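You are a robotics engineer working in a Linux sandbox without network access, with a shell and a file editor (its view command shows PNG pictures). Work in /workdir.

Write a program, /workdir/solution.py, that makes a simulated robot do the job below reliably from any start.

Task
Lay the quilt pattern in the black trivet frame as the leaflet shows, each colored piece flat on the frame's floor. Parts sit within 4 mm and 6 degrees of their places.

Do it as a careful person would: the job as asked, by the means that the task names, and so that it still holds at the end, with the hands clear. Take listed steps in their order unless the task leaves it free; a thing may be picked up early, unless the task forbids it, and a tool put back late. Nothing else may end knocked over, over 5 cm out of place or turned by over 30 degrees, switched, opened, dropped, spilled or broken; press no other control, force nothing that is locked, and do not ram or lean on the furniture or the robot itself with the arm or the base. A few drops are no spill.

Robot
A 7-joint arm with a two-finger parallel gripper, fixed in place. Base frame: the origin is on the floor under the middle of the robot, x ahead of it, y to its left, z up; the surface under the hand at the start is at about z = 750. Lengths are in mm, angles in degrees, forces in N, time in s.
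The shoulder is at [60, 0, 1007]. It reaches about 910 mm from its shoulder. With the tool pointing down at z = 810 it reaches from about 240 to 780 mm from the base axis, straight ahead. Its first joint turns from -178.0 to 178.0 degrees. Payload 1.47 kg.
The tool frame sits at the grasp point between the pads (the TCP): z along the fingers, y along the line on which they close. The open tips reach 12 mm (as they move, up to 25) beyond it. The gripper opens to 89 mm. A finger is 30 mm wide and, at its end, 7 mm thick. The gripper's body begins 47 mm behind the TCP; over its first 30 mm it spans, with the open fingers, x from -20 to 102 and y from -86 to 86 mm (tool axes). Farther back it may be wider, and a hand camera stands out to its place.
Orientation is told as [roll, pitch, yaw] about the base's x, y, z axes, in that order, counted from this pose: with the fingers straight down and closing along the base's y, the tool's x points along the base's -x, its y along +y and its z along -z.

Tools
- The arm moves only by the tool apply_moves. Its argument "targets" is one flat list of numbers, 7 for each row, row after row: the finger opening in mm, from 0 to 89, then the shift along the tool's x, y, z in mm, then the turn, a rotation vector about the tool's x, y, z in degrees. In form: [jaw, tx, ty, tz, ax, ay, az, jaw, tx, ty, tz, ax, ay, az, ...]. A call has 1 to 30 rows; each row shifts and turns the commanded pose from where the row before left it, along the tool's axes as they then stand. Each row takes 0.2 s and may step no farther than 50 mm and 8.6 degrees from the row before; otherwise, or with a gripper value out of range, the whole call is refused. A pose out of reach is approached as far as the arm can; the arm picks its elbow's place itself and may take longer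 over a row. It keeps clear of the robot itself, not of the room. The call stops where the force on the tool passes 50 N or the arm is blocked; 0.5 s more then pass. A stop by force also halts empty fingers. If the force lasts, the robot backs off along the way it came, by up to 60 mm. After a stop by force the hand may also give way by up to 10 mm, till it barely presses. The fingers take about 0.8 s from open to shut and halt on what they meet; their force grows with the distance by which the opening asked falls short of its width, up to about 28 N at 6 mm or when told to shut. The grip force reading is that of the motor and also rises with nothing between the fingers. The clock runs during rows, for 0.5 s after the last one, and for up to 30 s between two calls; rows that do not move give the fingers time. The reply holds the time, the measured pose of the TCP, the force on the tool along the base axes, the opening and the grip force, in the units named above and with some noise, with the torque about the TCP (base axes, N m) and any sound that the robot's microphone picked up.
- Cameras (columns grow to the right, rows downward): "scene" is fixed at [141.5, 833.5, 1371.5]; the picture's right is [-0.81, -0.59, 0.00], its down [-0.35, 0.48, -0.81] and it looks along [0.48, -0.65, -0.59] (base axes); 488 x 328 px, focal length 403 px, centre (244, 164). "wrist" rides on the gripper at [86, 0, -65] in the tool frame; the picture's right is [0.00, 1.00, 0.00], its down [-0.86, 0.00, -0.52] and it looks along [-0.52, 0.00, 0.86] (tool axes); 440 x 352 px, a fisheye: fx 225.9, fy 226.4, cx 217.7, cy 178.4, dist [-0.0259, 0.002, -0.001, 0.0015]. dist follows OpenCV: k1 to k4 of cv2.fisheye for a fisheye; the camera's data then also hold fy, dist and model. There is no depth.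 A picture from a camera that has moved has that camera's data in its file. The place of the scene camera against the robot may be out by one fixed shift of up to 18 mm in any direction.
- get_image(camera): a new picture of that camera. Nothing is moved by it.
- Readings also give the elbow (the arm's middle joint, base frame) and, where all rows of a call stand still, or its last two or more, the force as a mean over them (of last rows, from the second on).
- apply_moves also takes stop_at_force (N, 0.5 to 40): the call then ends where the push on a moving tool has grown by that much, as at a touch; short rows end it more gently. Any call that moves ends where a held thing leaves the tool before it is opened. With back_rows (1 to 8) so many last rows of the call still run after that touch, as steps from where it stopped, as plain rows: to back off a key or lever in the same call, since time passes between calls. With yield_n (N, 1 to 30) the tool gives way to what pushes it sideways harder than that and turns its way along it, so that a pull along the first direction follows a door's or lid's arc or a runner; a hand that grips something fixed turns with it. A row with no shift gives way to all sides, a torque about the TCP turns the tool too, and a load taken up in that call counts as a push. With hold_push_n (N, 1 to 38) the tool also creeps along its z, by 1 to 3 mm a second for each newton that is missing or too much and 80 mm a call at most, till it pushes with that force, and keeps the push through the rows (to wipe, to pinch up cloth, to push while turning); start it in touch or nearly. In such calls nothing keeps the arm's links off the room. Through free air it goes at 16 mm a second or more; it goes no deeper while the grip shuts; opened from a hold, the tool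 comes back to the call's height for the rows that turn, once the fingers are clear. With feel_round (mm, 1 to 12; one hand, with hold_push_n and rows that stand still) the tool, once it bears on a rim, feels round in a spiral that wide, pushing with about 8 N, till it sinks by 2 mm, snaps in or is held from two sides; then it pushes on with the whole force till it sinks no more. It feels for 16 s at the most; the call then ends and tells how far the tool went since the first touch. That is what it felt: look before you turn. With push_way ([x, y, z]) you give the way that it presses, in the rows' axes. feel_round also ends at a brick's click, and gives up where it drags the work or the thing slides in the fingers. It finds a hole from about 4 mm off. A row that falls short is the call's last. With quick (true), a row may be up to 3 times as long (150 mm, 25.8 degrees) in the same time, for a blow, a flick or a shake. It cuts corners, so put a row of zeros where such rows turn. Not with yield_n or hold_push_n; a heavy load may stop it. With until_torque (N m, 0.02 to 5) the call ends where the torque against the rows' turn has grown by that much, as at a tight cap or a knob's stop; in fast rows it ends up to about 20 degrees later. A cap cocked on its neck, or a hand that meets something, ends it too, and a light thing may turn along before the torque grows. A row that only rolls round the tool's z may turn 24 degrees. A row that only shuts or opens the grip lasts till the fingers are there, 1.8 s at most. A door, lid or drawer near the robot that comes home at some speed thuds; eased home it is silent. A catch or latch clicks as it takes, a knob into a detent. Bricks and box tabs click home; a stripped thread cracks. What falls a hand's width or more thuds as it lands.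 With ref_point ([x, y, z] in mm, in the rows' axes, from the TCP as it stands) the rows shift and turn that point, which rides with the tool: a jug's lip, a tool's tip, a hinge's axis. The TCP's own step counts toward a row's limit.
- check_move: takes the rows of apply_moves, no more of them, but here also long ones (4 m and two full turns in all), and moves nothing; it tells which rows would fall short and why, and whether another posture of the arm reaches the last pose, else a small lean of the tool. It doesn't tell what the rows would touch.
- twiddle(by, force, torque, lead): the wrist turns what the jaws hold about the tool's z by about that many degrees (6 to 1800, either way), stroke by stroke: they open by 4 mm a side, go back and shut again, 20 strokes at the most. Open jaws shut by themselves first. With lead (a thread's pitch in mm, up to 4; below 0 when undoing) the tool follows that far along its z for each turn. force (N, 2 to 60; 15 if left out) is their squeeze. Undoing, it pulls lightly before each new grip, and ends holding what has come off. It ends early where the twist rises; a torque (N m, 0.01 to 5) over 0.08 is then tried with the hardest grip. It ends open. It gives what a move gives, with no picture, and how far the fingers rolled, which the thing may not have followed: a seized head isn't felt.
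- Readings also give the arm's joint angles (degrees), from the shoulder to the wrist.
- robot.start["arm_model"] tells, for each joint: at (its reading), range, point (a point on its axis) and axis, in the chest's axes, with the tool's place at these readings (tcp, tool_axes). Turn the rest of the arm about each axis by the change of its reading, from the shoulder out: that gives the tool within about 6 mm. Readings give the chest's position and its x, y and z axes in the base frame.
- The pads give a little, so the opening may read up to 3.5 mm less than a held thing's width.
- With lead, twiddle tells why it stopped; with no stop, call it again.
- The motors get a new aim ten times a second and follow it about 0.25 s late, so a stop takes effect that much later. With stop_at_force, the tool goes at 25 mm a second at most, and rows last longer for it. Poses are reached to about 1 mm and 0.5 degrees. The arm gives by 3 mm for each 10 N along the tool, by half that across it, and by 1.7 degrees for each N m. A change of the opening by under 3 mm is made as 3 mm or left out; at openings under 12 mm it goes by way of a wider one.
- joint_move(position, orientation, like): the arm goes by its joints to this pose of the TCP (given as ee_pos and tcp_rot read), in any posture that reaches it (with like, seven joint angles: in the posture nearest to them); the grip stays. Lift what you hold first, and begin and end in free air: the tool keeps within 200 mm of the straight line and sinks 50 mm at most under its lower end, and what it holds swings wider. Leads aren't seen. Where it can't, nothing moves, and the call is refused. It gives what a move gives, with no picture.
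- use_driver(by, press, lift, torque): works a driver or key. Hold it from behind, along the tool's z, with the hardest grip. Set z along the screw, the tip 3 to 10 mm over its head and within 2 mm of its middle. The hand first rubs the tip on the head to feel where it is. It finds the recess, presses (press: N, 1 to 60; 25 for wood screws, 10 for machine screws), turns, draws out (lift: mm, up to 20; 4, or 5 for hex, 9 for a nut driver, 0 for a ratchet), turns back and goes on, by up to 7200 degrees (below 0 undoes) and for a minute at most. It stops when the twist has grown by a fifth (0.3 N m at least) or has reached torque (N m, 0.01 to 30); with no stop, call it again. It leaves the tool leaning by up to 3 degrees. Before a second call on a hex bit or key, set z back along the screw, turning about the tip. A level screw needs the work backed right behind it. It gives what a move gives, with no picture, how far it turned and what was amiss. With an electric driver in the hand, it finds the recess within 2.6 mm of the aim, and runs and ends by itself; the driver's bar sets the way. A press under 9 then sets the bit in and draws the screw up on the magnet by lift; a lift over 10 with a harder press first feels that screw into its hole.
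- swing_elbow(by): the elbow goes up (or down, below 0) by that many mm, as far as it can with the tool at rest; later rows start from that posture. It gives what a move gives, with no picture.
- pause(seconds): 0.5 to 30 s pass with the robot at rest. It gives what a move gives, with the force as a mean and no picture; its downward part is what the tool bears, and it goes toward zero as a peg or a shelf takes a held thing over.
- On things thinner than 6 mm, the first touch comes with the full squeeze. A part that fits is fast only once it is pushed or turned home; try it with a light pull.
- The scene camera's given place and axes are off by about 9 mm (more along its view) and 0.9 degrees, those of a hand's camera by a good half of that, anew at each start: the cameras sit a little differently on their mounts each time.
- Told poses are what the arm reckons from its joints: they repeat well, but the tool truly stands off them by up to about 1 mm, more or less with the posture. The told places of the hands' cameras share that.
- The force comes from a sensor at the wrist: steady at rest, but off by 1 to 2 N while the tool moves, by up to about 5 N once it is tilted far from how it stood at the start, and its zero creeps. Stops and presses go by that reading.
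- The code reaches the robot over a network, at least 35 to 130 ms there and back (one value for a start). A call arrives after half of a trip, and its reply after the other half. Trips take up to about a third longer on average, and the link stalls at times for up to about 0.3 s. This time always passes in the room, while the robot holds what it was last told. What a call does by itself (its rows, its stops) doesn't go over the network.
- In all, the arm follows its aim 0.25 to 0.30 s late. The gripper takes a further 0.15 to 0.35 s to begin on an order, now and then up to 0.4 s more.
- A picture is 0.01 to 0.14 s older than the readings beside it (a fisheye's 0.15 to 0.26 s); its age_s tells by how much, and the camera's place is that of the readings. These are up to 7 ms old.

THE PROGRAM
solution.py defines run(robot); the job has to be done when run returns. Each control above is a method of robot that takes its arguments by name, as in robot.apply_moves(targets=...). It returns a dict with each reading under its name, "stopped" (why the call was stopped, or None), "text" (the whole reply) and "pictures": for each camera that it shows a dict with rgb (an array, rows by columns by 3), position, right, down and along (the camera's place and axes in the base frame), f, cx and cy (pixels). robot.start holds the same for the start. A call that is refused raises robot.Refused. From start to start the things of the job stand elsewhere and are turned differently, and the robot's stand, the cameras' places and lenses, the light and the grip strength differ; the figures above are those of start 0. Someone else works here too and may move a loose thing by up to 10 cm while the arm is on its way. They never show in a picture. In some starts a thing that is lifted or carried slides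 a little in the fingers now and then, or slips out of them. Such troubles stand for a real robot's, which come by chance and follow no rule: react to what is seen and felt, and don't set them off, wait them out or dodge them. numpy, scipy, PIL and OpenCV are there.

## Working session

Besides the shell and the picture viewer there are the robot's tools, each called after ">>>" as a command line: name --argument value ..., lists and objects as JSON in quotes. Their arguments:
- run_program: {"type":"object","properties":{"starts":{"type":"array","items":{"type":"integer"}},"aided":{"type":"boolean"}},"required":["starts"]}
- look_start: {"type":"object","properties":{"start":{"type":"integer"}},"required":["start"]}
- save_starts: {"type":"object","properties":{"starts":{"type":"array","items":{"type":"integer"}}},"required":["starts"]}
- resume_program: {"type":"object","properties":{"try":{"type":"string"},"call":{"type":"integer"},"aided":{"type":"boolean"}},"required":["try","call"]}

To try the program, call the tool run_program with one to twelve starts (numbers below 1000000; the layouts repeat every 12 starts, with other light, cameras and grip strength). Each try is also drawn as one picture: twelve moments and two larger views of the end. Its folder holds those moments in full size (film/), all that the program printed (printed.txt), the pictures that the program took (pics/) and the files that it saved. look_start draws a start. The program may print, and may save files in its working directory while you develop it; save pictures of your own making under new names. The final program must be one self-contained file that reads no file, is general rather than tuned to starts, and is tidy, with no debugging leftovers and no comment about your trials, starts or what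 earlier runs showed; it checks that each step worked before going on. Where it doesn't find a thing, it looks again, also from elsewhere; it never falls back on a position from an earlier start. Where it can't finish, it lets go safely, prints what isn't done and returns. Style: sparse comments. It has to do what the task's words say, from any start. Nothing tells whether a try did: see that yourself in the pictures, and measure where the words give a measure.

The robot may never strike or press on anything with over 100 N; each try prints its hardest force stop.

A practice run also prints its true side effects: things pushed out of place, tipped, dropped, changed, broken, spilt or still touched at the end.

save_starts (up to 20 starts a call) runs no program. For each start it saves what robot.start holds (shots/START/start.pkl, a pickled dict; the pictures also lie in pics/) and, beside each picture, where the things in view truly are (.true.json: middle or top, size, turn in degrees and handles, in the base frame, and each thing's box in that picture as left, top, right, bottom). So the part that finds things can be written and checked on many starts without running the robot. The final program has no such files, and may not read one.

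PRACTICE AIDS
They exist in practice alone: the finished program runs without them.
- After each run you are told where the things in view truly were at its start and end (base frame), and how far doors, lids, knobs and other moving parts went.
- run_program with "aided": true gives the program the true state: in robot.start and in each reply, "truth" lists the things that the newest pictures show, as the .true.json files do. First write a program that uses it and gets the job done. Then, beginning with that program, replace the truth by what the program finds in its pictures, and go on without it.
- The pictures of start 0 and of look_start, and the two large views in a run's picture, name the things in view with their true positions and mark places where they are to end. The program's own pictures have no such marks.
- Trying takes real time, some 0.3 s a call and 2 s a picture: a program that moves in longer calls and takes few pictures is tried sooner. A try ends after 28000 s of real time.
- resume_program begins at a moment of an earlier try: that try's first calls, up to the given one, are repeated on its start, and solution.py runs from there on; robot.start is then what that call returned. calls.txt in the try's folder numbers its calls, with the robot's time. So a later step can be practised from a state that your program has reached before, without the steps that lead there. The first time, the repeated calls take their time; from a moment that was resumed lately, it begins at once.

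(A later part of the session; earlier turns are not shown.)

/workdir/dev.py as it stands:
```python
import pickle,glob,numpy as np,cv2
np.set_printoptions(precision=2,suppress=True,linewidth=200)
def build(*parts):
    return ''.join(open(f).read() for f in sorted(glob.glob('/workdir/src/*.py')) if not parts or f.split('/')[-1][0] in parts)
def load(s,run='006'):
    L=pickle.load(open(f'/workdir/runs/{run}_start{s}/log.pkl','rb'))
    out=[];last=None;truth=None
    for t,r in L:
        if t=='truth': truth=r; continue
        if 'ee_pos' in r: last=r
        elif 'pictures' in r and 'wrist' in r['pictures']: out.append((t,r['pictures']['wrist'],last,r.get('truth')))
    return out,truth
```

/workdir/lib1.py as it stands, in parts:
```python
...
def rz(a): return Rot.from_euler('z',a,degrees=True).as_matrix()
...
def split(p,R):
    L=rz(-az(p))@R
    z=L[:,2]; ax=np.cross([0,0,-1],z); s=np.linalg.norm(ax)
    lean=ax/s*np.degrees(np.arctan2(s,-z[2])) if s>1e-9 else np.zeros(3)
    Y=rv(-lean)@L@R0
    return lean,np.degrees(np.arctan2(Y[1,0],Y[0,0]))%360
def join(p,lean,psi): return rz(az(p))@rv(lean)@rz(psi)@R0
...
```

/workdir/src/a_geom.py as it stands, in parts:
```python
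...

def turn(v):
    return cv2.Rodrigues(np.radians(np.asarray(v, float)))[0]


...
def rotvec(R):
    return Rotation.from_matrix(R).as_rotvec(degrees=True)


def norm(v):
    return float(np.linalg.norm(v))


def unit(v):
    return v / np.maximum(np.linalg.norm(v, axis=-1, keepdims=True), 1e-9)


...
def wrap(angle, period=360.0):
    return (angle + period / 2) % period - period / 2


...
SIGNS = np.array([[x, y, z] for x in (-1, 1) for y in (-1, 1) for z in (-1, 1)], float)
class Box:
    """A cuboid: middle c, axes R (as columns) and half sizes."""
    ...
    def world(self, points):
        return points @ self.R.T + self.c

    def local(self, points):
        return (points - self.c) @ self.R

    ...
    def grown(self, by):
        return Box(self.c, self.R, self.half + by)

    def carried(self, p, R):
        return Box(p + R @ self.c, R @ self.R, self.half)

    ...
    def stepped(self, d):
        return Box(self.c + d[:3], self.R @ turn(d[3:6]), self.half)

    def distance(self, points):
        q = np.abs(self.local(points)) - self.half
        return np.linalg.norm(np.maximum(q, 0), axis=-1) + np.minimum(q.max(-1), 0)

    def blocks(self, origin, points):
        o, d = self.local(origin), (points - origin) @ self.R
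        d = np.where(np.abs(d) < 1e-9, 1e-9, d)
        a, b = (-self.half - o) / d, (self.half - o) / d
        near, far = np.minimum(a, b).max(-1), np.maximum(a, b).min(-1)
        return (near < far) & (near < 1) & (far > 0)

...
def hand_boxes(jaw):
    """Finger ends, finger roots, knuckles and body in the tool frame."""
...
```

```bash
cd /workdir; cat > src/b_eye.py <<'E'
def tool_axes(reading):
    return Rotation.from_euler("xyz", reading["tcp_rot"], degrees=True).as_matrix() @ DOWN


def picture_axes(picture):
    u, _, vt = np.linalg.svd(np.array([picture[k] for k in ("right", "down", "along")], float).T)
    return u @ vt


class Camera:
    """The fisheye on the hand; `error` corrects its stated mount (mm, degrees)."""

    def __init__(self, start):
        picture, R = start["pictures"]["wrist"], tool_axes(start)
        self.at = R.T @ (np.array(picture["position"]) - start["ee_pos"])
        self.axes = R.T @ picture_axes(picture)
        self.error = np.zeros(6)
        self.f = np.array([picture["f"], picture["fy"]])
        self.middle = np.array([picture["cx"], picture["cy"]])
        self.dist = np.array(picture["dist"], float)
        self.size = np.array(picture["rgb"].shape[1::-1])
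        pixels = np.stack(np.meshgrid(*map(np.arange, self.size)), -1)
        xy = (pixels - self.middle) / self.f
        r = np.maximum(np.linalg.norm(xy, axis=-1), 1e-9)
        angles = np.linspace(0, 1.4, 300)
        theta = np.interp(r, self.bend(angles), angles)
        self.rays = np.dstack([xy * (np.sin(theta) / r)[..., None], np.cos(theta)])
        self.lit = np.linalg.norm(pixels - self.size / 2, axis=-1) < 0.535 * self.size[0]

    def bend(self, theta):
        return theta * np.polyval([*self.dist[::-1], 1], theta ** 2)

    def pixels(self, q):
        r = np.maximum(np.hypot(q[..., 0], q[..., 1]), 1e-9)
        theta = np.minimum(np.arctan2(r, q[..., 2]), 1.4)
        return q[..., :2] * (self.bend(theta) / r)[..., None] * self.f + self.middle


class Shot:
    """One picture of the hand camera with the pose that it was taken from."""

    def __init__(self, camera, picture, reading):
        self.camera = camera
        self.rgb = picture["rgb"].astype(np.float32)
        self.p = np.array(reading["ee_pos"], float)
        self.R = picture_axes(picture) @ camera.axes.T
        self.jaw = reading["gripper_width"]
        self.hand = [b.carried(self.p, self.R) for b in hand_boxes(self.jaw)]

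    @property
    def eye(self):
        return self.p + self.R @ (self.camera.at + self.camera.error[:3])

    @property
    def axes(self):
        return self.R @ self.camera.axes @ turn(self.camera.error[3:])

    def project(self, points):
        return self.camera.pixels((points - self.eye) @ self.axes)

    def on_plane(self, z, where=np.s_[:]):
        d = self.camera.rays[where] @ self.axes.T
        return self.eye + d * ((z - self.eye[2]) / np.minimum(d[..., 2:], -1e-3))

    def sees(self, points, others=(), margin=1.5, border=4):
        uv, size, eye = self.project(points), self.camera.size, self.eye
        ok = ((uv > border) & (uv < size - 1 - border)).all(-1)
        ok &= np.linalg.norm(uv - size / 2, axis=-1) < 0.535 * size[0] - border
        for box in [b.grown(margin) for b in self.hand] + list(others):
            ok[ok] = ~box.blocks(eye, points[ok])
        return ok


def sample(image, uv):
    uv = np.asarray(uv, np.float32)
    if uv.size == 0:
        return np.zeros(uv.shape[:-1] + image.shape[2:], np.float32)
    grid = uv if uv.ndim == 3 else uv[:, None]
    values = cv2.remap(image, grid, None, cv2.INTER_LINEAR, borderMode=cv2.BORDER_REPLICATE)
    return values.reshape(uv.shape[:-1] + image.shape[2:])


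def normals(shot, points, along, outward):
    """Pixels of edge points, and the edge's normal in the picture on the `outward` side."""
    uv = shot.project(points)
    t = unit(shot.project(points + 0.3 * along) - uv)
    n = np.stack([t[:, 1], -t[:, 0]], -1)
    side = ((shot.project(points + 0.3 * outward) - uv) * n).sum(-1)
    return uv, n * np.where(side < 0, -1, 1)[:, None]


def profiles(image, uv, n, steps):
    line = uv[:, None] + n[:, None] * steps[:, None]
    t = np.stack([-n[:, 1], n[:, 0]], -1)[:, None]
    return sum(sample(image, line + k * t) for k in (-1.5, -0.5, 0.5, 1.5)) / 4


def peak(strength, steps, weight):
    """Place and height of each row's best local maximum."""
    a, b, c = strength[:, :-2], strength[:, 1:-1], strength[:, 2:]
    score = np.where((b >= a) & (b > c), b * weight[..., 1:-1], 0)
    rows, k = np.arange(len(b)), score.argmax(1)
    a, b, c = a[rows, k], b[rows, k], c[rows, k]
    shift = np.clip(0.5 * (a - c) / np.minimum(a - 2 * b + c, -1e-6), -1, 1)
    return steps[k + 1] + shift * (steps[1] - steps[0]), np.where(score[rows, k] > 0, b, 0)


def slope(profile):
    """Smoothed change per pixel along profiles sampled at half pixels; three samples shorter at each end."""
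    p = profile
    return (p[:, 6:] - p[:, :-6] + 2 * (p[:, 5:-1] - p[:, 1:-5]) + 1.5 * (p[:, 4:-2] - p[:, 2:-4])) / 8.5


class Marks:
    """Edge points of a model (in its own axes) with the pixels where a picture shows them."""

    def __init__(self, shot, points, uv, n, weight):
        self.shot, self.points, self.uv, self.n, self.weight = shot, points, uv, n, weight

    def misses(self, box):
        return ((self.shot.project(box.world(self.points)) - self.uv) * self.n).sum(-1)


def robust_step(misses, weight, prior, sigma, scale):
    """One reweighted Gauss-Newton step; `prior` is how far the state is from its expected value."""
    count = len(sigma)
    r = misses(np.zeros(count))
    J = np.stack([(misses(0.02 * e) - r) / 0.02 for e in np.eye(count)], -1)
    d, stiff = np.zeros(count), 1 / np.asarray(sigma, float) ** 2
    for _ in range(5):
        w = weight / (1 + ((r + J @ d) / scale) ** 2) ** 2
        H = (J.T * w) @ J + np.diag(stiff)
        d = -np.linalg.solve(H, J.T @ (w * r) + stiff * prior)
    return d, np.sqrt(np.diag(np.linalg.inv(H)))


E
cat > t2.py <<'E'
from dev import *
exec(build('a','b'))
import sys
def ring(h,z,n):
    t=np.linspace(-h+4,h-4,n);P=[];T=[];O=[]
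    for k in range(4):
        R=rz(90*k);P.append(np.c_[np.full(n,h),t,np.full(n,z)]@R.T);T+=[R@Y]*n;O+=[R@X]*n
    return np.vstack(P),np.array(T),np.array(O)
def frame_marks(shot,F,W,dims):
    grey=shot.rgb.mean(2);res=[]
    e=F.local(shot.eye)
    for kind,(h,z) in enumerate([(dims[0],12),(dims[0],0),(dims[1],12),(dims[2],6)]):
        P,T,O=ring(h,z,40)
        d=((e-P)*O).sum(1)
        ok=[d<-3,d>15,(d>5)|(d<-25),d<-25][kind]&shot.sees(F.world(P),margin=3 if W<5 else 10)
        P,T,O,d=P[ok],T[ok],O[ok],d[ok]
        if not len(P): continue
        uv,n=normals(shot,F.world(P),T@F.R.T,O@F.R.T)
        st=np.arange(-W-2,W+2.1,.5)
        g=slope(profiles(grey,uv,n,st))*(1,1,1,-1)[kind]
        s,hh=peak(g,st[3:-3],np.ones(len(st)-6))
        ok=hh>[4,4,1.2,1.2][kind]
        m=Marks(shot,P[ok],(uv+n*s[:,None])[ok],n[ok],np.ones(ok.sum()));m.kind=np.where((kind==2)&(d[ok]>0),4,kind);m.h=hh[ok];m.mm=1/np.abs(((shot.project(F.world(P+O))-uv)*n).sum(1))[ok];res.append(m)
    return res
for s in range(12):
    if s==5: continue
    out,truth=load(s);start=pickle.load(open(f'shots/{s}/start.pkl','rb'))
    cam=Camera(start);shots=[Shot(cam,w,l) for t,w,l,_ in out if t=='frame']
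    t=[v for k,v in truth.items() if 'frame' in k[0]][0]
    F=Box([*t['centre'][:2],750],rz(t['yaw']),[85,85,12]);dims=[85,77,77]
    for W,sc in [(20,10),(14,5),(8,2),(4,1),(2,.5),(2,.4),(2,.4)]:
        M=[m for sh in shots for m in frame_marks(sh,F,W,dims)]
        use=[m for m in M if len(m.kind) and m.kind[0]==0 or W>4 and len(m.kind) and m.kind[0]==1]
        e0=cam.error.copy()
        def mis(d):
            cam.error=e0+d[:6];G=F.stepped(np.array([d[6],d[7],0,0,0,d[8]]))
            return np.concatenate([m.misses(G) for m in use])
        d,sd=robust_step(mis,np.concatenate([m.weight for m in use]),np.r_[e0,0,0,0],[8,8,8,1,1,1,30,30,10],sc)
        cam.error=e0+d[:6];F=F.stepped(np.array([d[6],d[7],0,0,0,d[8]]))
    r=np.concatenate([m.misses(F) for m in M]);k=np.concatenate([m.kind for m in M]);mm=np.concatenate([m.mm for m in M]);hh=np.concatenate([m.h for m in M])
    print(s,cam.error,F.c[:2]-t['centre'][:2],round(wrap(F.yaw-t['yaw']),2),' | '.join('%d %.2f±%.2f h%.0f'%((k==j).sum(),-np.median((r*mm)[k==j]),1.48*np.median(np.abs(r[k==j]-np.median(r[k==j]))),np.median(hh[k==j])) for j in range(5) if (k==j).any()))
E
python3 t2.py
```

```text
0 [-3.63 -5.27  6.79 -0.24  0.09  0.27] [-0.54 -0.82] -0.07 877 -0.05±0.47 h15 | 632 1.31±0.61 h8 | 661 0.36±0.53 h7
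1 [-2.28  1.17 -6.17  0.52  0.54  0.13] [ 0.13 -0.17] 0.18 832 -0.02±0.22 h24 | 652 1.21±0.57 h11 | 664 0.25±0.40 h11 | 39 0.40±0.35 h3
2 [-5.76  1.28 -4.38 -0.34 -0.23  0.85] [-0.64  0.65] -0.35 866 -0.02±0.23 h23 | 654 1.23±0.65 h10 | 675 0.15±0.39 h10
3 [-6.47 -1.69  1.2  -0.08  0.18  0.55] [-1.12  0.33] -0.29 856 -0.03±0.25 h20 | 685 1.26±0.59 h9 | 632 0.18±0.39 h8
4 [ 0.63 -1.21 -4.41  0.21 -0.21 -0.39] [-0.02 -0.58] -0.53 669 -0.01±0.23 h15 | 633 1.41±0.46 h9 | 640 0.27±0.38 h6 | 160 0.81±0.36 h7
6 [-2.8   2.29 -6.24  0.19 -0.   -0.78] [-0.42 -0.24] 0.59 850 -0.01±0.18 h17 | 712 1.24±0.44 h8 | 660 0.08±0.60 h7 | 40 0.59±0.11 h8
7 [-7.26 -2.66 -4.35  0.47 -0.29 -0.29] [-1.28  0.18] -0.1 834 -0.03±0.23 h23 | 672 1.34±0.78 h11 | 696 0.24±0.37 h11
8 [ 7.84 -2.21 -5.37  0.25 -0.05  0.03] [ 0.16 -1.14] 0.16 820 -0.02±0.21 h15 | 687 1.19±0.47 h8 | 686 0.43±0.56 h7 | 79 0.95±0.40 h5
9 [-0.38  1.29  5.98 -0.1  -0.47 -0.29] [-0.07  0.14] 0.25 726 -0.01±0.23 h30 | 689 1.39±0.50 h13 | 718 0.22±0.29 h12 | 120 0.65±0.41 h11
10 [-2.23 -5.21  3.16 -0.02  0.17  0.02] [-0.   1.1] -0.09 872 -0.00±0.22 h13 | 711 1.15±0.55 h6 | 634 0.31±0.49 h5 | 40 0.50±0.46 h5
11 [ 0.82 -2.12  0.25  0.29  0.59 -0.01] [ 0.43 -0.34] 0.66 862 -0.01±0.23 h21 | 726 1.28±0.44 h9 | 667 0.11±0.48 h7 | 40 0.55±0.12 h9
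```

```bash
cd /workdir; python3 - <<'E'
import re
s=open('t2.py').read()
s=s.replace("e0=cam.error.copy()","e0=cam.error.copy();use=use if W>4 else [m for m in M if len(m.kind) and m.kind[0]!=1]")
s=s.replace("return np.concatenate([m.misses(G) for m in use])","""o=[]
            for m in use:
                k=m.kind[0];j={0:0,1:0,2:1,4:1,3:2}[k];P=m.points.copy();i=np.abs(P[:,:2]).argmax(1);P[np.arange(len(P)),i]+=np.sign(P[np.arange(len(P)),i])*d[9+j]
                o.append(Marks(m.shot,P,m.uv,m.n,1).misses(G))
            return np.concatenate(o)""")
s=s.replace("np.r_[e0,0,0,0],[8,8,8,1,1,1,30,30,10]","np.r_[e0,0,0,0,0,0,0],[8,8,8,1,1,1,30,30,10]+[.01 if W>4 else 3]*3")
s=s.replace("cam.error=e0+d[:6];F=F","dims=np.array(dims)+d[9:];cam.error=e0+d[:6];F=F")
s=s.replace("print(s,cam.error","print(s,dims,sd[[2,9]],cam.error").replace("[(dims[0],12)","[(dims[0],11)")
open('t3.py','w').write(s)
E
python3 t3.py | cut -c1-150; python3 - <<'E'
import cv2,numpy as np
def crop(f,x,y,w,h,s,g=2):
    a=cv2.imread(f)[y:y+h,x:x+w]
    return cv2.resize(np.clip(a*float(g),0,255).astype(np.uint8),None,fx=s,fy=s,interpolation=cv2.INTER_CUBIC)
import glob
A=[crop(sorted(glob.glob(f'/workdir/runs/006_start{s}/pics/*wrist.png'))[i],x,y,120,100,4.5,2) for s,i,x,y in[(9,6,40,0),(9,7,40,0),(9,12,160,100),(2,6,40,0),(2,11,70,80),(2,12,160,100)]]
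cv2.imwrite('/workdir/v/a.png',np.vstack([np.hstack(A[:3]),np.hstack(A[3:])]))
E
```

```text
0 [83.31 76.35 75.28] [0.43 0.25] [-4.43 -5.24 10.97 -0.45  0.09  0.44] [-0.4  -0.75] -0.16 812 0.13±0.25 h15 | 679 0.07±0.33 h8 | 668 0.11±0.23 h7
1 [84.22 77.09 75.9 ] [0.47 0.26] [-2.63  1.84 -3.55  0.42  0.36  0.22] [ 0.22 -0.23] 0.0 842 -0.02±0.22 h24 | 662 -0.07±0.30 h11 | 667 -0.00±0.15 h11
2 [84.18 77.13 75.82] [0.47 0.26] [-6.2   1.   -1.7  -0.43 -0.16  0.83] [-0.59  0.65] -0.32 875 0.00±0.18 h23 | 664 -0.09±0.33 h10 | 681 -0.02±0.18 h1
3 [83.6  76.54 75.4 ] [0.42 0.24] [-7.46 -3.48  4.79 -0.17  0.88 -0.42] [-1.06  0.28] 0.81 874 0.00±0.27 h20 | 692 -0.05±0.24 h9 | 647 -0.00±0.17 h8
4 [83.56 76.57 75.43] [0.49 0.28] [-0.85 -0.85 -0.82  0.19 -0.35 -0.25] [ 0.11 -0.25] -0.72 679 -0.01±0.33 h15 | 667 -0.02±0.20 h9 | 660 -0.04±0.21 h6
6 [83.24 76.26 75.07] [0.48 0.25] [-3.78  1.36 -1.61  0.    0.26 -0.69] [-0.33 -0.19] 0.59 862 -0.01±0.20 h17 | 723 -0.02±0.19 h8 | 668 0.00±0.16 h7 |
7 [83.28 76.25 75.06] [0.47 0.26] [-8.66 -2.88 -0.08  0.44 -0.26  0.02] [-1.26  0.24] -0.4 858 -0.02±0.20 h23 | 692 -0.07±0.35 h11 | 706 0.00±0.19 h11
8 [83.97 76.83 75.78] [0.54 0.28] [ 6.44 -2.63 -2.54  0.3   0.05 -0.06] [ 0.25 -0.97] 0.29 832 -0.01±0.20 h15 | 691 -0.07±0.34 h8 | 693 0.03±0.31 h7 |
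9 [84.2  77.18 75.9 ] [0.4  0.24] [-0.55  1.48  8.87 -0.36 -0.48 -0.31] [0.16 0.07] 0.27 741 0.01±0.38 h30 | 703 -0.00±0.21 h13 | 731 -0.01±0.14 h12 |
10 [84.02 76.9  75.84] [0.46 0.26] [-2.47 -5.41  6.53 -0.3   0.27 -0.23] [0.25 1.06] 0.1 887 -0.00±0.24 h13 | 722 -0.11±0.44 h6 | 641 -0.04±0.31 h5 | 
11 [83.61 76.59 75.36] [0.43 0.24] [-0.28 -2.32  3.91  0.21  0.64  0.34] [ 0.49 -0.26] 0.36 879 -0.00±0.20 h21 | 732 -0.01±0.16 h9 | 639 0.01±0.16 h8 
```

View /workdir/v/a.png

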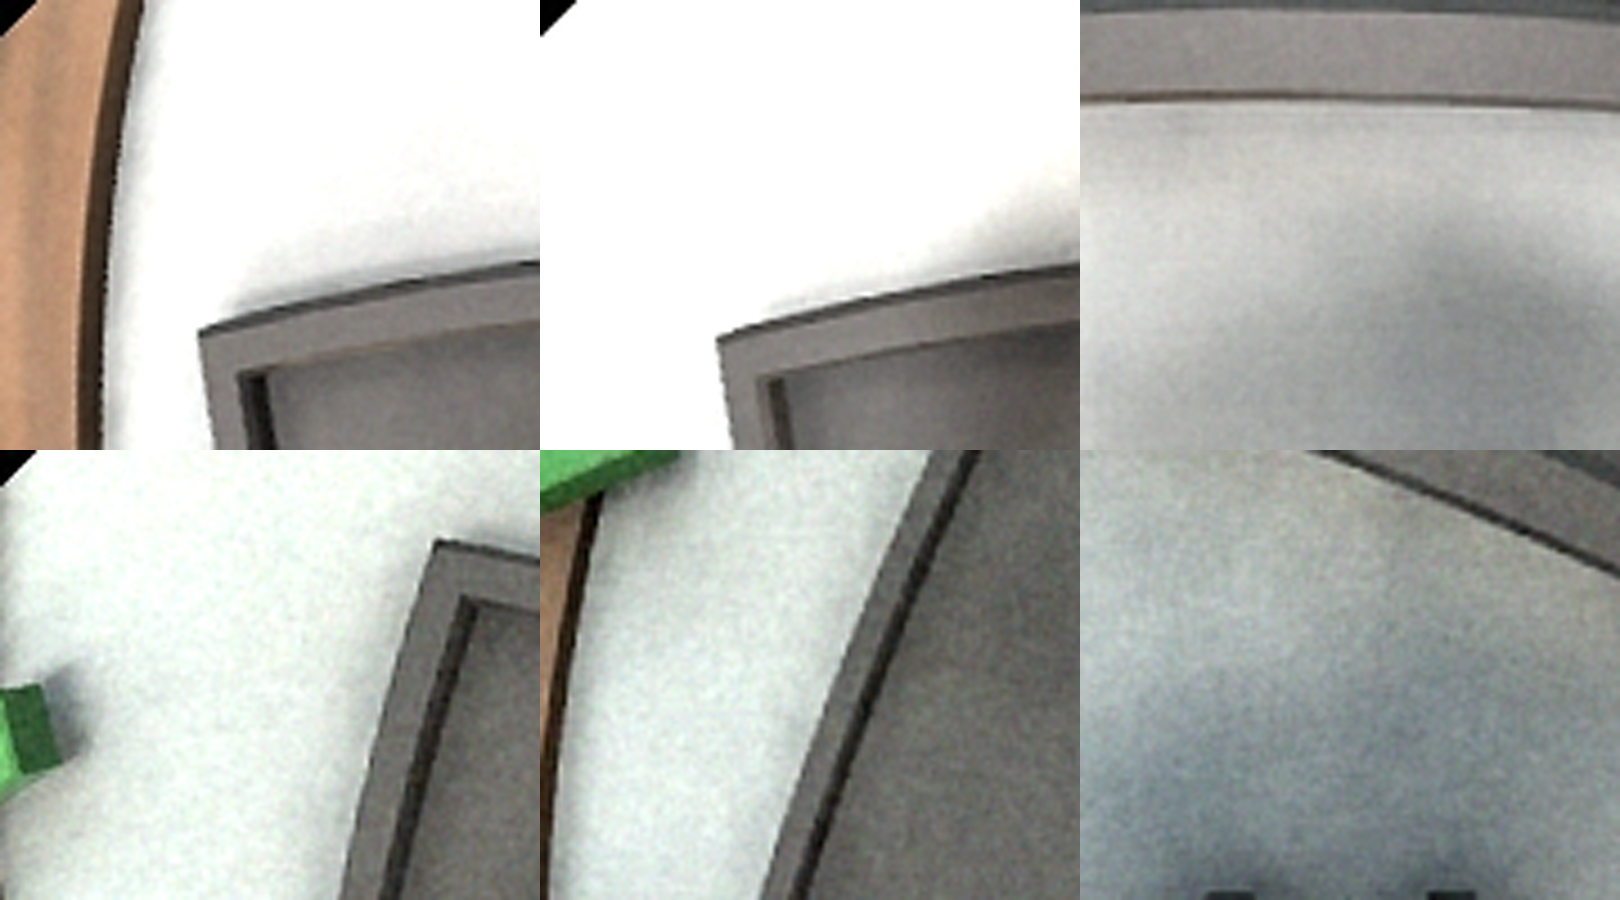

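```bash
cd /workdir; cat > devcal.py <<'E'
from dev import *
ERR={0:[-4.4,-5.2,9.9,-.45,.09,.44],1:[-2.6,1.8,-3.5,.42,.36,.22],2:[-6.2,1,-1.7,-.43,-.16,.83],3:[-7.4,-1.7,4,-.17,.2,.4],4:[-.85,-.85,-1.5,.19,-.35,-.25],6:[-3.8,1.4,-3,0,.26,-.69],7:[-8.5,-2.9,-1.5,.44,-.26,0],8:[6.4,-2.6,-2.5,.3,.05,-.06],9:[-.55,1.5,8.9,-.36,-.48,-.31],10:[-2.5,-5.4,6.5,-.3,.27,-.23],11:[-.3,-2.3,3.4,.21,.64,.34]}
COL=['yellow','teal','pink','blue','cream','green','orange','purple']
def colour_of(k):
    if 'square' in k[0]: return 'red'
    return COL[int((k[1][0]-24)/16)-('long' in k[0])]
def all_truth(out,s):
    import json
    T={}
    for t,w,l,tr in out:
        for x in tr or []: T.setdefault((x['name'],tuple(x['size'])),x)
    return T
E
cat > t4.py <<'E'
from devcal import *
exec(build('a','b'))
def white(sh):
    rgb=cv2.blur(sh.rgb,(5,5))[::4,::4].reshape(-1,3)+1;P=sh.on_plane(750,np.s_[::4,::4]).reshape(-1,3)
    ok=sh.sees(P)&(np.hypot(P[:,0]-550,P[:,1]-90)<480)&(P[:,0]<800)
    c=np.log(rgb[:,[0,2]]/rgb[:,1:2]);ok&=(np.abs(c[:,0]+.03)<.2)&(np.abs(c[:,1])<.22)&(rgb.max(1)<245)
    ok&=rgb[:,1]>0.6*np.percentile(rgb[ok,1],85)
    m=np.median(c[ok],0);return np.exp([m[0],0,m[1]]),np.median(rgb[ok,1])
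D={}
W=[]
for s in ERR:
    out,_=load(s);T=all_truth(out,s);cam=Camera(pickle.load(open(f'shots/{s}/start.pkl','rb')));cam.error=np.array(ERR[s])
    for t,w,l,_ in out:
        sh=Shot(cam,w,l);wb,g=white(sh);W.append([*np.log(wb[[0,2]]),g]);img=cv2.GaussianBlur(sh.rgb,(0,0),.8)/wb/g
        for k,v in T.items():
            if v['tilt']>0 or 'leaflet' in k[0]: continue
            B=Box(v['centre'],rz(v['yaw']),np.array(v['size'])/2)
            if norm(B.c-sh.eye)>330: continue
            name=colour_of(k) if 'inlay' in k[0] else k[0].split()[-1]
            e=B.local(sh.eye)
            for ax,sg in [(2,1),(0,1),(0,-1),(1,1),(1,-1)]:
                if ax!=2 and name in('board','frame'): continue
                P=(np.random.rand(6,3)-.5)*B.half*(.6 if 'inlay' in k[0] else 1.8);P[:,ax]=sg*B.half[ax]
                if ax!=2 and (e[ax]*sg-B.half[ax])/norm(e)**2*13*226<6: continue
                P=B.world(P);P=P[sh.sees(P,margin=5)]
                if len(P): D.setdefault((name,ax==2),[]).append(sample(img,sh.project(P)))
        P=np.random.rand(60,3)*[130,900,0]+[300,-350,750];P=P[sh.sees(P,margin=5)&(np.linalg.norm(P-sh.eye,axis=1)<400)]
        D.setdefault(('table',True),[]).append(sample(img,sh.project(P)))
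print(np.percentile(W,[0,5,50,95,100],axis=0))
im=np.full((900,900,3),255,np.uint8)
BGR=dict(yellow=(0,200,230),teal=(160,160,0),pink=(200,130,255),blue=(255,50,0),cream=(130,200,200),green=(0,150,0),orange=(0,120,255),purple=(160,0,120),red=(0,0,220),board=(30,50,90),frame=(0,0,0),table=(130,130,130))
for k in sorted(D):
    a=np.vstack(D[k]);c=a/a.sum(1,keepdims=True);u=(c[:,0]-c[:,1])/2**.5;v=(c[:,0]+c[:,1]-2*c[:,2])/6**.5
    print(k,len(a),np.median(a,0),'hue',np.percentile(np.degrees(np.arctan2(v,u)),[5,50,95]).round(),'sat',np.percentile(np.hypot(u,v),[5,50,95]),'lum',np.percentile(a.mean(1),[5,50,95]))
    for x,y in zip(u,v): cv2.circle(im,(int(400+x*1000),int(470-y*1000)),1 if k[1] else 3,BGR[k[0]],1)
cv2.imwrite('v/a.png',im)
E
python3 t4.py
```

```text
[[ -0.08  -0.08  71.84]
 [ -0.07  -0.07  89.06]
 [ -0.02  -0.02 108.18]
 [  0.06   0.04 148.79]
 [  0.08   0.05 200.88]]
('blue', False) 173 [0.13 0.19 0.35] hue [-109. -104.  -95.] sat [0.17 0.23 0.3 ] lum [0.15 0.22 0.38]
('blue', True) 369 [0.48 0.64 1.08] hue [-108. -106. -103.] sat [0.16 0.2  0.24] lum [0.58 0.73 0.93]
('cream', False) 97 [0.63 0.57 0.43] hue [63. 72. 84.] sat [0.06 0.09 0.12] lum [0.36 0.54 0.94]
('cream', True) 213 [1.57 1.44 1.15] hue [69. 71. 73.] sat [0.06 0.07 0.08] lum [0.86 1.39 1.53]
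('frame', True) 495 [0.38 0.37 0.36] hue [ 2. 46. 82.] sat [0.   0.01 0.03] lum [0.2  0.37 0.49]
('green', False) 148 [0.19 0.34 0.15] hue [132. 140. 152.] sat [0.15 0.2  0.26] lum [0.13 0.23 0.32]
('green', True) 456 [0.52 0.84 0.5 ] hue [143. 147. 155.] sat [0.09 0.14 0.17] lum [0.5  0.61 0.77]
('orange', False) 129 [0.62 0.32 0.09] hue [53. 56. 57.] sat [0.29 0.37 0.4 ] lum [0.24 0.34 0.43]
('orange', True) 460 [1.59 0.95 0.46] hue [52. 55. 58.] sat [0.22 0.26 0.31] lum [0.72 1.01 1.13]
('pink', False) 207 [0.58 0.34 0.34] hue [24. 29. 32.] sat [0.14 0.16 0.19] lum [0.27 0.42 0.61]
('pink', True) 455 [1.61 1.04 1.12] hue [19. 23. 25.] sat [0.1  0.11 0.12] lum [0.94 1.26 1.43]
('purple', False) 12 [0.31 0.18 0.43] hue [-60. -59. -55.] sat [0.17 0.19 0.21] lum [0.26 0.3  0.41]
('purple', True) 48 [0.74 0.5  0.94] hue [-63. -60. -56.] sat [0.12 0.13 0.15] lum [0.56 0.74 0.8 ]
('red', False) 54 [0.55 0.13 0.08] hue [32. 34. 36.] sat [0.35 0.48 0.53] lum [0.2  0.25 0.34]
('red', True) 96 [1.23 0.47 0.44] hue [31. 32. 33.] sat [0.23 0.29 0.36] lum [0.64 0.7  0.8 ]
('table', True) 1274 [1. 1. 1.] hue [-149.   53.  133.] sat [0.   0.   0.01] lum [0.71 1.   1.24]
('teal', False) 61 [0.13 0.38 0.37] hue [-152. -148. -146.] sat [0.17 0.22 0.25] lum [0.2  0.29 0.49]
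('teal', True) 149 [0.44 0.85 0.89] hue [-147. -145. -142.] sat [0.11 0.17 0.2 ] lum [0.61 0.72 0.92]
('yellow', False) 334 [0.67 0.53 0.11] hue [72. 74. 77.] sat [0.25 0.32 0.36] lum [0.32 0.44 0.63]
('yellow', True) 438 [1.63 1.33 0.46] hue [74. 76. 77.] sat [0.2  0.25 0.27] lum [0.97 1.15 1.29]
```

View /workdir/v/a.png

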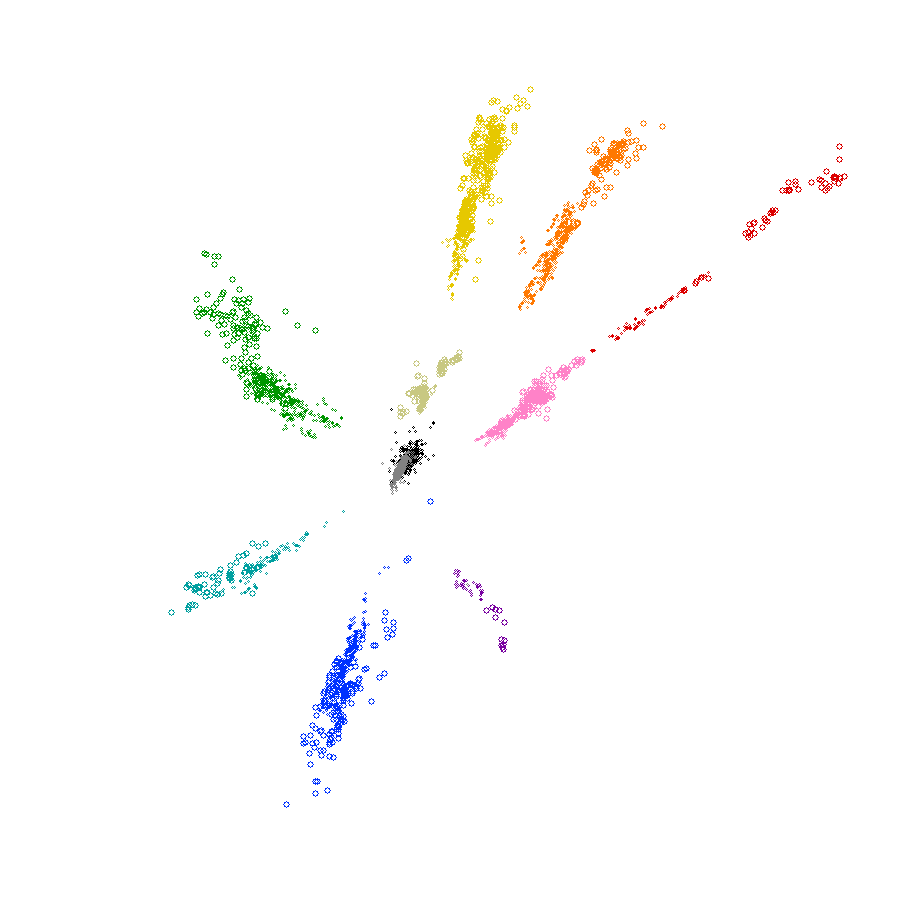

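```bash
cd /workdir; python3 - <<'E'
s=open('src/a_geom.py').read()
s=s.replace("return Box(self.c + d[:3], self.R @ turn(d[3:6]), self.half)","""return Box(self.c + self.R @ d[:3], self.R @ turn(d[3:6]), self.half)

    def offset_from(self, other):
        return np.r_[other.local(self.c), rotvec(other.R.T @ self.R)]""")
s=s.replace('''    @property
    def yaw(self):''','''    @property
    def rise(self):
        return float(np.abs(self.R[2]) @ self.half)

    @property
    def yaw(self):''')
s=s.replace('''

def turn(v):''','''
TABLE = 750.0
THICK = 12.7


def turn(v):''',1)
open('src/a_geom.py','w').write(s)
s=open('src/b_eye.py').read()
s=s.replace('''for b in hand_boxes(self.jaw)]
''','''for b in hand_boxes(self.jaw)]
        self.grey = self.rgb.mean(2)
        self.labels, self.light = colour_labels(self)

    def mask(self, colour):
        return self.labels == COLOURS.index(colour)
''')
s=s.replace('''class Shot:''','''# Per colour: (hue, saturation) from a lit top to a shaded side, spread, and brightness against the table's.
PALETTE = {
    "purple": ((-62, 0.09), (-57, 0.24), 0.020, (0.0, 1.4)),
    "orange": ((54, 0.20), (56, 0.43), 0.020, (0.15, 2.0)),
    "green": ((155, 0.075), (136, 0.26), 0.022, (0.0, 1.4)),
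    "cream": ((73, 0.058), (68, 0.12), 0.012, (0.3, 3.0)),
    "blue": ((-108, 0.11), (-104, 0.33), 0.020, (0.0, 1.4)),
    "pink": ((20, 0.08), (30, 0.19), 0.014, (0.3, 3.0)),
    "teal": ((-146, 0.08), (-149, 0.27), 0.020, (0.0, 1.4)),
    "yellow": ((77, 0.17), (74, 0.39), 0.022, (0.15, 2.4)),
    "red": ((32, 0.22), (35, 0.58), 0.020, (0.0, 1.2)),
    "board": ((46, 0.06), (48, 0.15), 0.014, (0.0, 0.8)),
    "grey": ((-125, 0.012), (55, 0.02), 0.013, (0.0, 3.0)),
}
COLOURS = list(PALETTE)


def colour_labels(shot):
    """Each pixel's colour and brightness, with the grey table as the reference for white."""
    rgb = cv2.GaussianBlur(shot.rgb, (0, 0), 0.8) + 0.5
    coarse = np.s_[::4, ::4]
    seen, spots = cv2.blur(rgb, (5, 5))[coarse].reshape(-1, 3), shot.on_plane(TABLE, coarse).reshape(-1, 3)
    cast = np.log(seen[:, [0, 2]] / seen[:, 1:2])
    ok = shot.sees(spots) & (np.hypot(spots[:, 0] - 550, spots[:, 1] - 90) < 480) & (spots[:, 0] < 800)
    ok &= (np.abs(cast) < 0.22).all(1) & (seen.max(1) < 245)
    white = np.full(3, 110.0)
    if ok.sum() > 30:
        ok &= seen[:, 1] > 0.6 * np.percentile(seen[ok, 1], 90)
        white = np.exp(np.insert(np.median(cast[ok], 0), 1, 0)) * np.median(seen[ok, 1])
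    r, g, b = np.moveaxis(rgb / white.astype(np.float32), -1, 0)
    total = r + g + b
    u, v, light = (r - g) / total / 2 ** 0.5, (r + g - 2 * b) / total / 6 ** 0.5, total / 3
    grain = (0.35 / rgb.mean(2)) ** 2
    costs = []
    for *ends, spread, (dim, bright) in PALETTE.values():
        (u0, v0), (u1, v1) = [(s * float(np.cos(np.radians(h))), s * float(np.sin(np.radians(h)))) for h, s in ends]
        du, dv = u1 - u0, v1 - v0
        t = np.clip(((u - u0) * du + (v - v0) * dv) / (du * du + dv * dv), 0, 1)
        off = (u - u0 - t * du) ** 2 + (v - v0 - t * dv) ** 2
        costs.append(off / (spread ** 2 + grain) + ((light - np.clip(light, dim, bright)) / 0.08) ** 2)
    return np.where(shot.camera.lit, np.argmin(costs, 0), -1).astype(np.int8), light


class Shot:''')
s=s.replace('''    def project(self, points):''','''    def project(self, points):''')
s+='''def box_edges(box, shot):
    """Points on a box's visible edges: place, direction, outward side, on the outline or not, narrowest face (px)."""
    eye, rows = box.local(shot.eye), []
    for k in range(3):
        a, b = (k + 1) % 3, (k + 2) % 3
        A, B, T = np.eye(3)[[a, b, k]]
        t = np.linspace(-1, 1, int(np.clip(box.half[k] / 2, 4, 16)))[:, None] * (box.half[k] - 2.2)
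        for sa, sb in ((1, 1), (1, -1), (-1, 1), (-1, -1)):
            shows_a, shows_b = sa * eye[a] > box.half[a], sb * eye[b] > box.half[b]
            if shows_a or shows_b:
                da, db = A * sa * box.half[a], B * sb * box.half[b]
                across = [-2 * db if shows_a else -2 * da, -2 * da if shows_b else -2 * db]
                out = A * sa if shows_a and shows_b else A * sa + B * sb
                rest = np.r_[T, out, across[0], across[1], shows_a != shows_b]
                rows.append(np.c_[da + db + t * T, np.tile(rest, (len(t), 1))])
    rows = np.vstack(rows) if rows else np.zeros((0, 16))
    points = box.world(rows[:, :3])
    uv, n = normals(shot, points, rows[:, 3:6] @ box.R.T, rows[:, 6:9] @ box.R.T)
    widths = [np.abs(((shot.project(points + rows[:, k:k + 3] @ box.R.T) - uv) * n).sum(1)) for k in (9, 12)]
    return rows[:, :3], uv, n, rows[:, 15] > 0, np.minimum(*widths)


def unobscured(shot, points, uv, n, others):
    """Edge points that are seen with some room on both sides of the edge."""
    step = (shot.axes[:, :2] @ n.T).T * (np.linalg.norm(points - shot.eye, axis=1) * 3 / shot.camera.f[0])[:, None]
    seen = shot.sees(np.vstack([points + step, points - step]), others, margin=1.0)
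    return seen[:len(uv)] & seen[len(uv):]


def piece_marks(shot, box, colour, others, reach):
    """Beyond a reach of 3 px the outline is sought in the colour labels, within it in the picture's edges."""
    points, uv, n, outline, width = box_edges(box, shot)
    ok = unobscured(shot, box.world(points), uv, n, others) & (outline if reach > 3 else outline | (width > 3))
    points, uv, n, outline, width = points[ok], uv[ok], n[ok], outline[ok], width[ok]
    steps = np.arange(-reach - 2, reach + 2.1, 0.5)
    near = np.exp(-0.5 * (steps[3:-3] / (0.6 * reach)) ** 2)
    if not len(points):
        return Marks(shot, points, uv, n, np.zeros(0))
    if reach > 3:
        inside = cv2.blur(shot.mask(colour).astype(np.float32), (3, 3))
        shift, height = peak(-slope(profiles(inside, uv, n, steps)), steps[3:-3], near)
        weight = (height > 0.12) * 1.0
    else:
        change = slope(profiles(shot.rgb, uv, n, steps))
        grey = change.mean(-1, keepdims=True)
        strength = np.linalg.norm(grey + 2.0 * (change - grey), axis=-1)
        shift, height = peak(strength, steps[3:-3], near)
        weight = np.clip((height - 3) / 12, 0, 1) * np.where((width > 0.8) & (width < 3), 0.15, 1)
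    return Marks(shot, points, uv + n * shift[:, None], n, weight)


def fit_box(box, colour, shots, others, sigma, reaches=(9, 6, 4, 2.5, 2, 1.5), expected=None):
    """Fits a piece to the pictures; sigma is the play of its place and turn along its own axes."""
    expected = expected or box
    others = [o for o in others if o.distance(box.c) < box.half.max() + 40]
    for reach in reaches:
        marks = [piece_marks(shot, box, colour, others, reach) for shot in shots]
        weight = np.concatenate([m.weight for m in marks])
        if np.count_nonzero(weight) < 6:
            return box, 0.0
        step, _ = robust_step(lambda d: np.concatenate([m.misses(box.stepped(d)) for m in marks]),
                              weight, box.offset_from(expected), sigma, max(0.8, 0.6 * reach))
        box = box.stepped(step)
    misses = np.concatenate([m.misses(box) for m in marks])
    return box, float(np.mean((weight > 0) * np.exp(-0.5 * (misses / 0.6) ** 2)))


def overlap(box, colour, shots, others):
    """Shares of the box's image that show the colour, and of the colour around it that the box leaves out."""
    hit = area = stray = 0
    for shot in shots:
        uv = shot.project(box.grown(7).world(np.vstack([SIGNS, SIGNS * [0, 1, 1]]) * (box.half + 7)))
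        lo, hi = [np.clip(e, 0, shot.camera.size).astype(int) for e in (uv.min(0), uv.max(0) + 1)]
        where = np.s_[lo[1]:hi[1]:2, lo[0]:hi[0]:2]
        rays = shot.camera.rays[where].reshape(-1, 3) @ shot.axes.T
        points, shown = shot.eye + rays * 2000, shot.mask(colour)[where].ravel()
        free = box.grown(7).blocks(shot.eye, points) & shot.camera.lit[where].ravel()
        for other in [b.grown(1.5) for b in shot.hand] + [o.grown(0.7) for o in others if o.distance(box.c) < 120]:
            free[free] = ~other.blocks(shot.eye, points[free])
        inner, outer = box.grown(-1).blocks(shot.eye, points), box.grown(1.5).blocks(shot.eye, points)
        hit, area = hit + np.sum(free & inner & shown), area + np.sum(free & inner)
        stray += np.sum(free & ~outer & shown)
    return hit / max(area, 8), stray / max(hit, 1)


'''
open('src/b_eye.py','w').write(s)
E
cat > t5.py <<'E'
from devcal import *
exec(build('a','b'))
import time
BGR=np.array([(160,0,120),(0,120,255),(0,150,0),(150,220,220),(255,50,0),(200,130,255),(160,160,0),(0,230,230),(0,0,220),(30,50,90),(130,130,130),(0,0,0)],np.uint8)
ims=[]
for s,i in [(1,1),(9,2),(9,3),(6,11),(0,5),(10,0),(4,13),(9,12)]:
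    out,_=load(s);cam=Camera(pickle.load(open(f'shots/{s}/start.pkl','rb')));cam.error=np.array(ERR[s])
    t0=time.time();sh=Shot(cam,*out[i][1:3]);t1=time.time()-t0
    L=BGR[sh.labels];P=sh.on_plane(750).reshape(-1,3);L[~sh.sees(P).reshape(L.shape[:2])]//=3
    ims.append(np.vstack([sh.rgb[...,::-1].astype(np.uint8),L]))
print(t1)
cv2.imwrite('v/a.png',np.vstack([np.hstack(ims[:4]),np.hstack(ims[4:])]))
E
python3 t5.py
```

```text
0.024674654006958008
```

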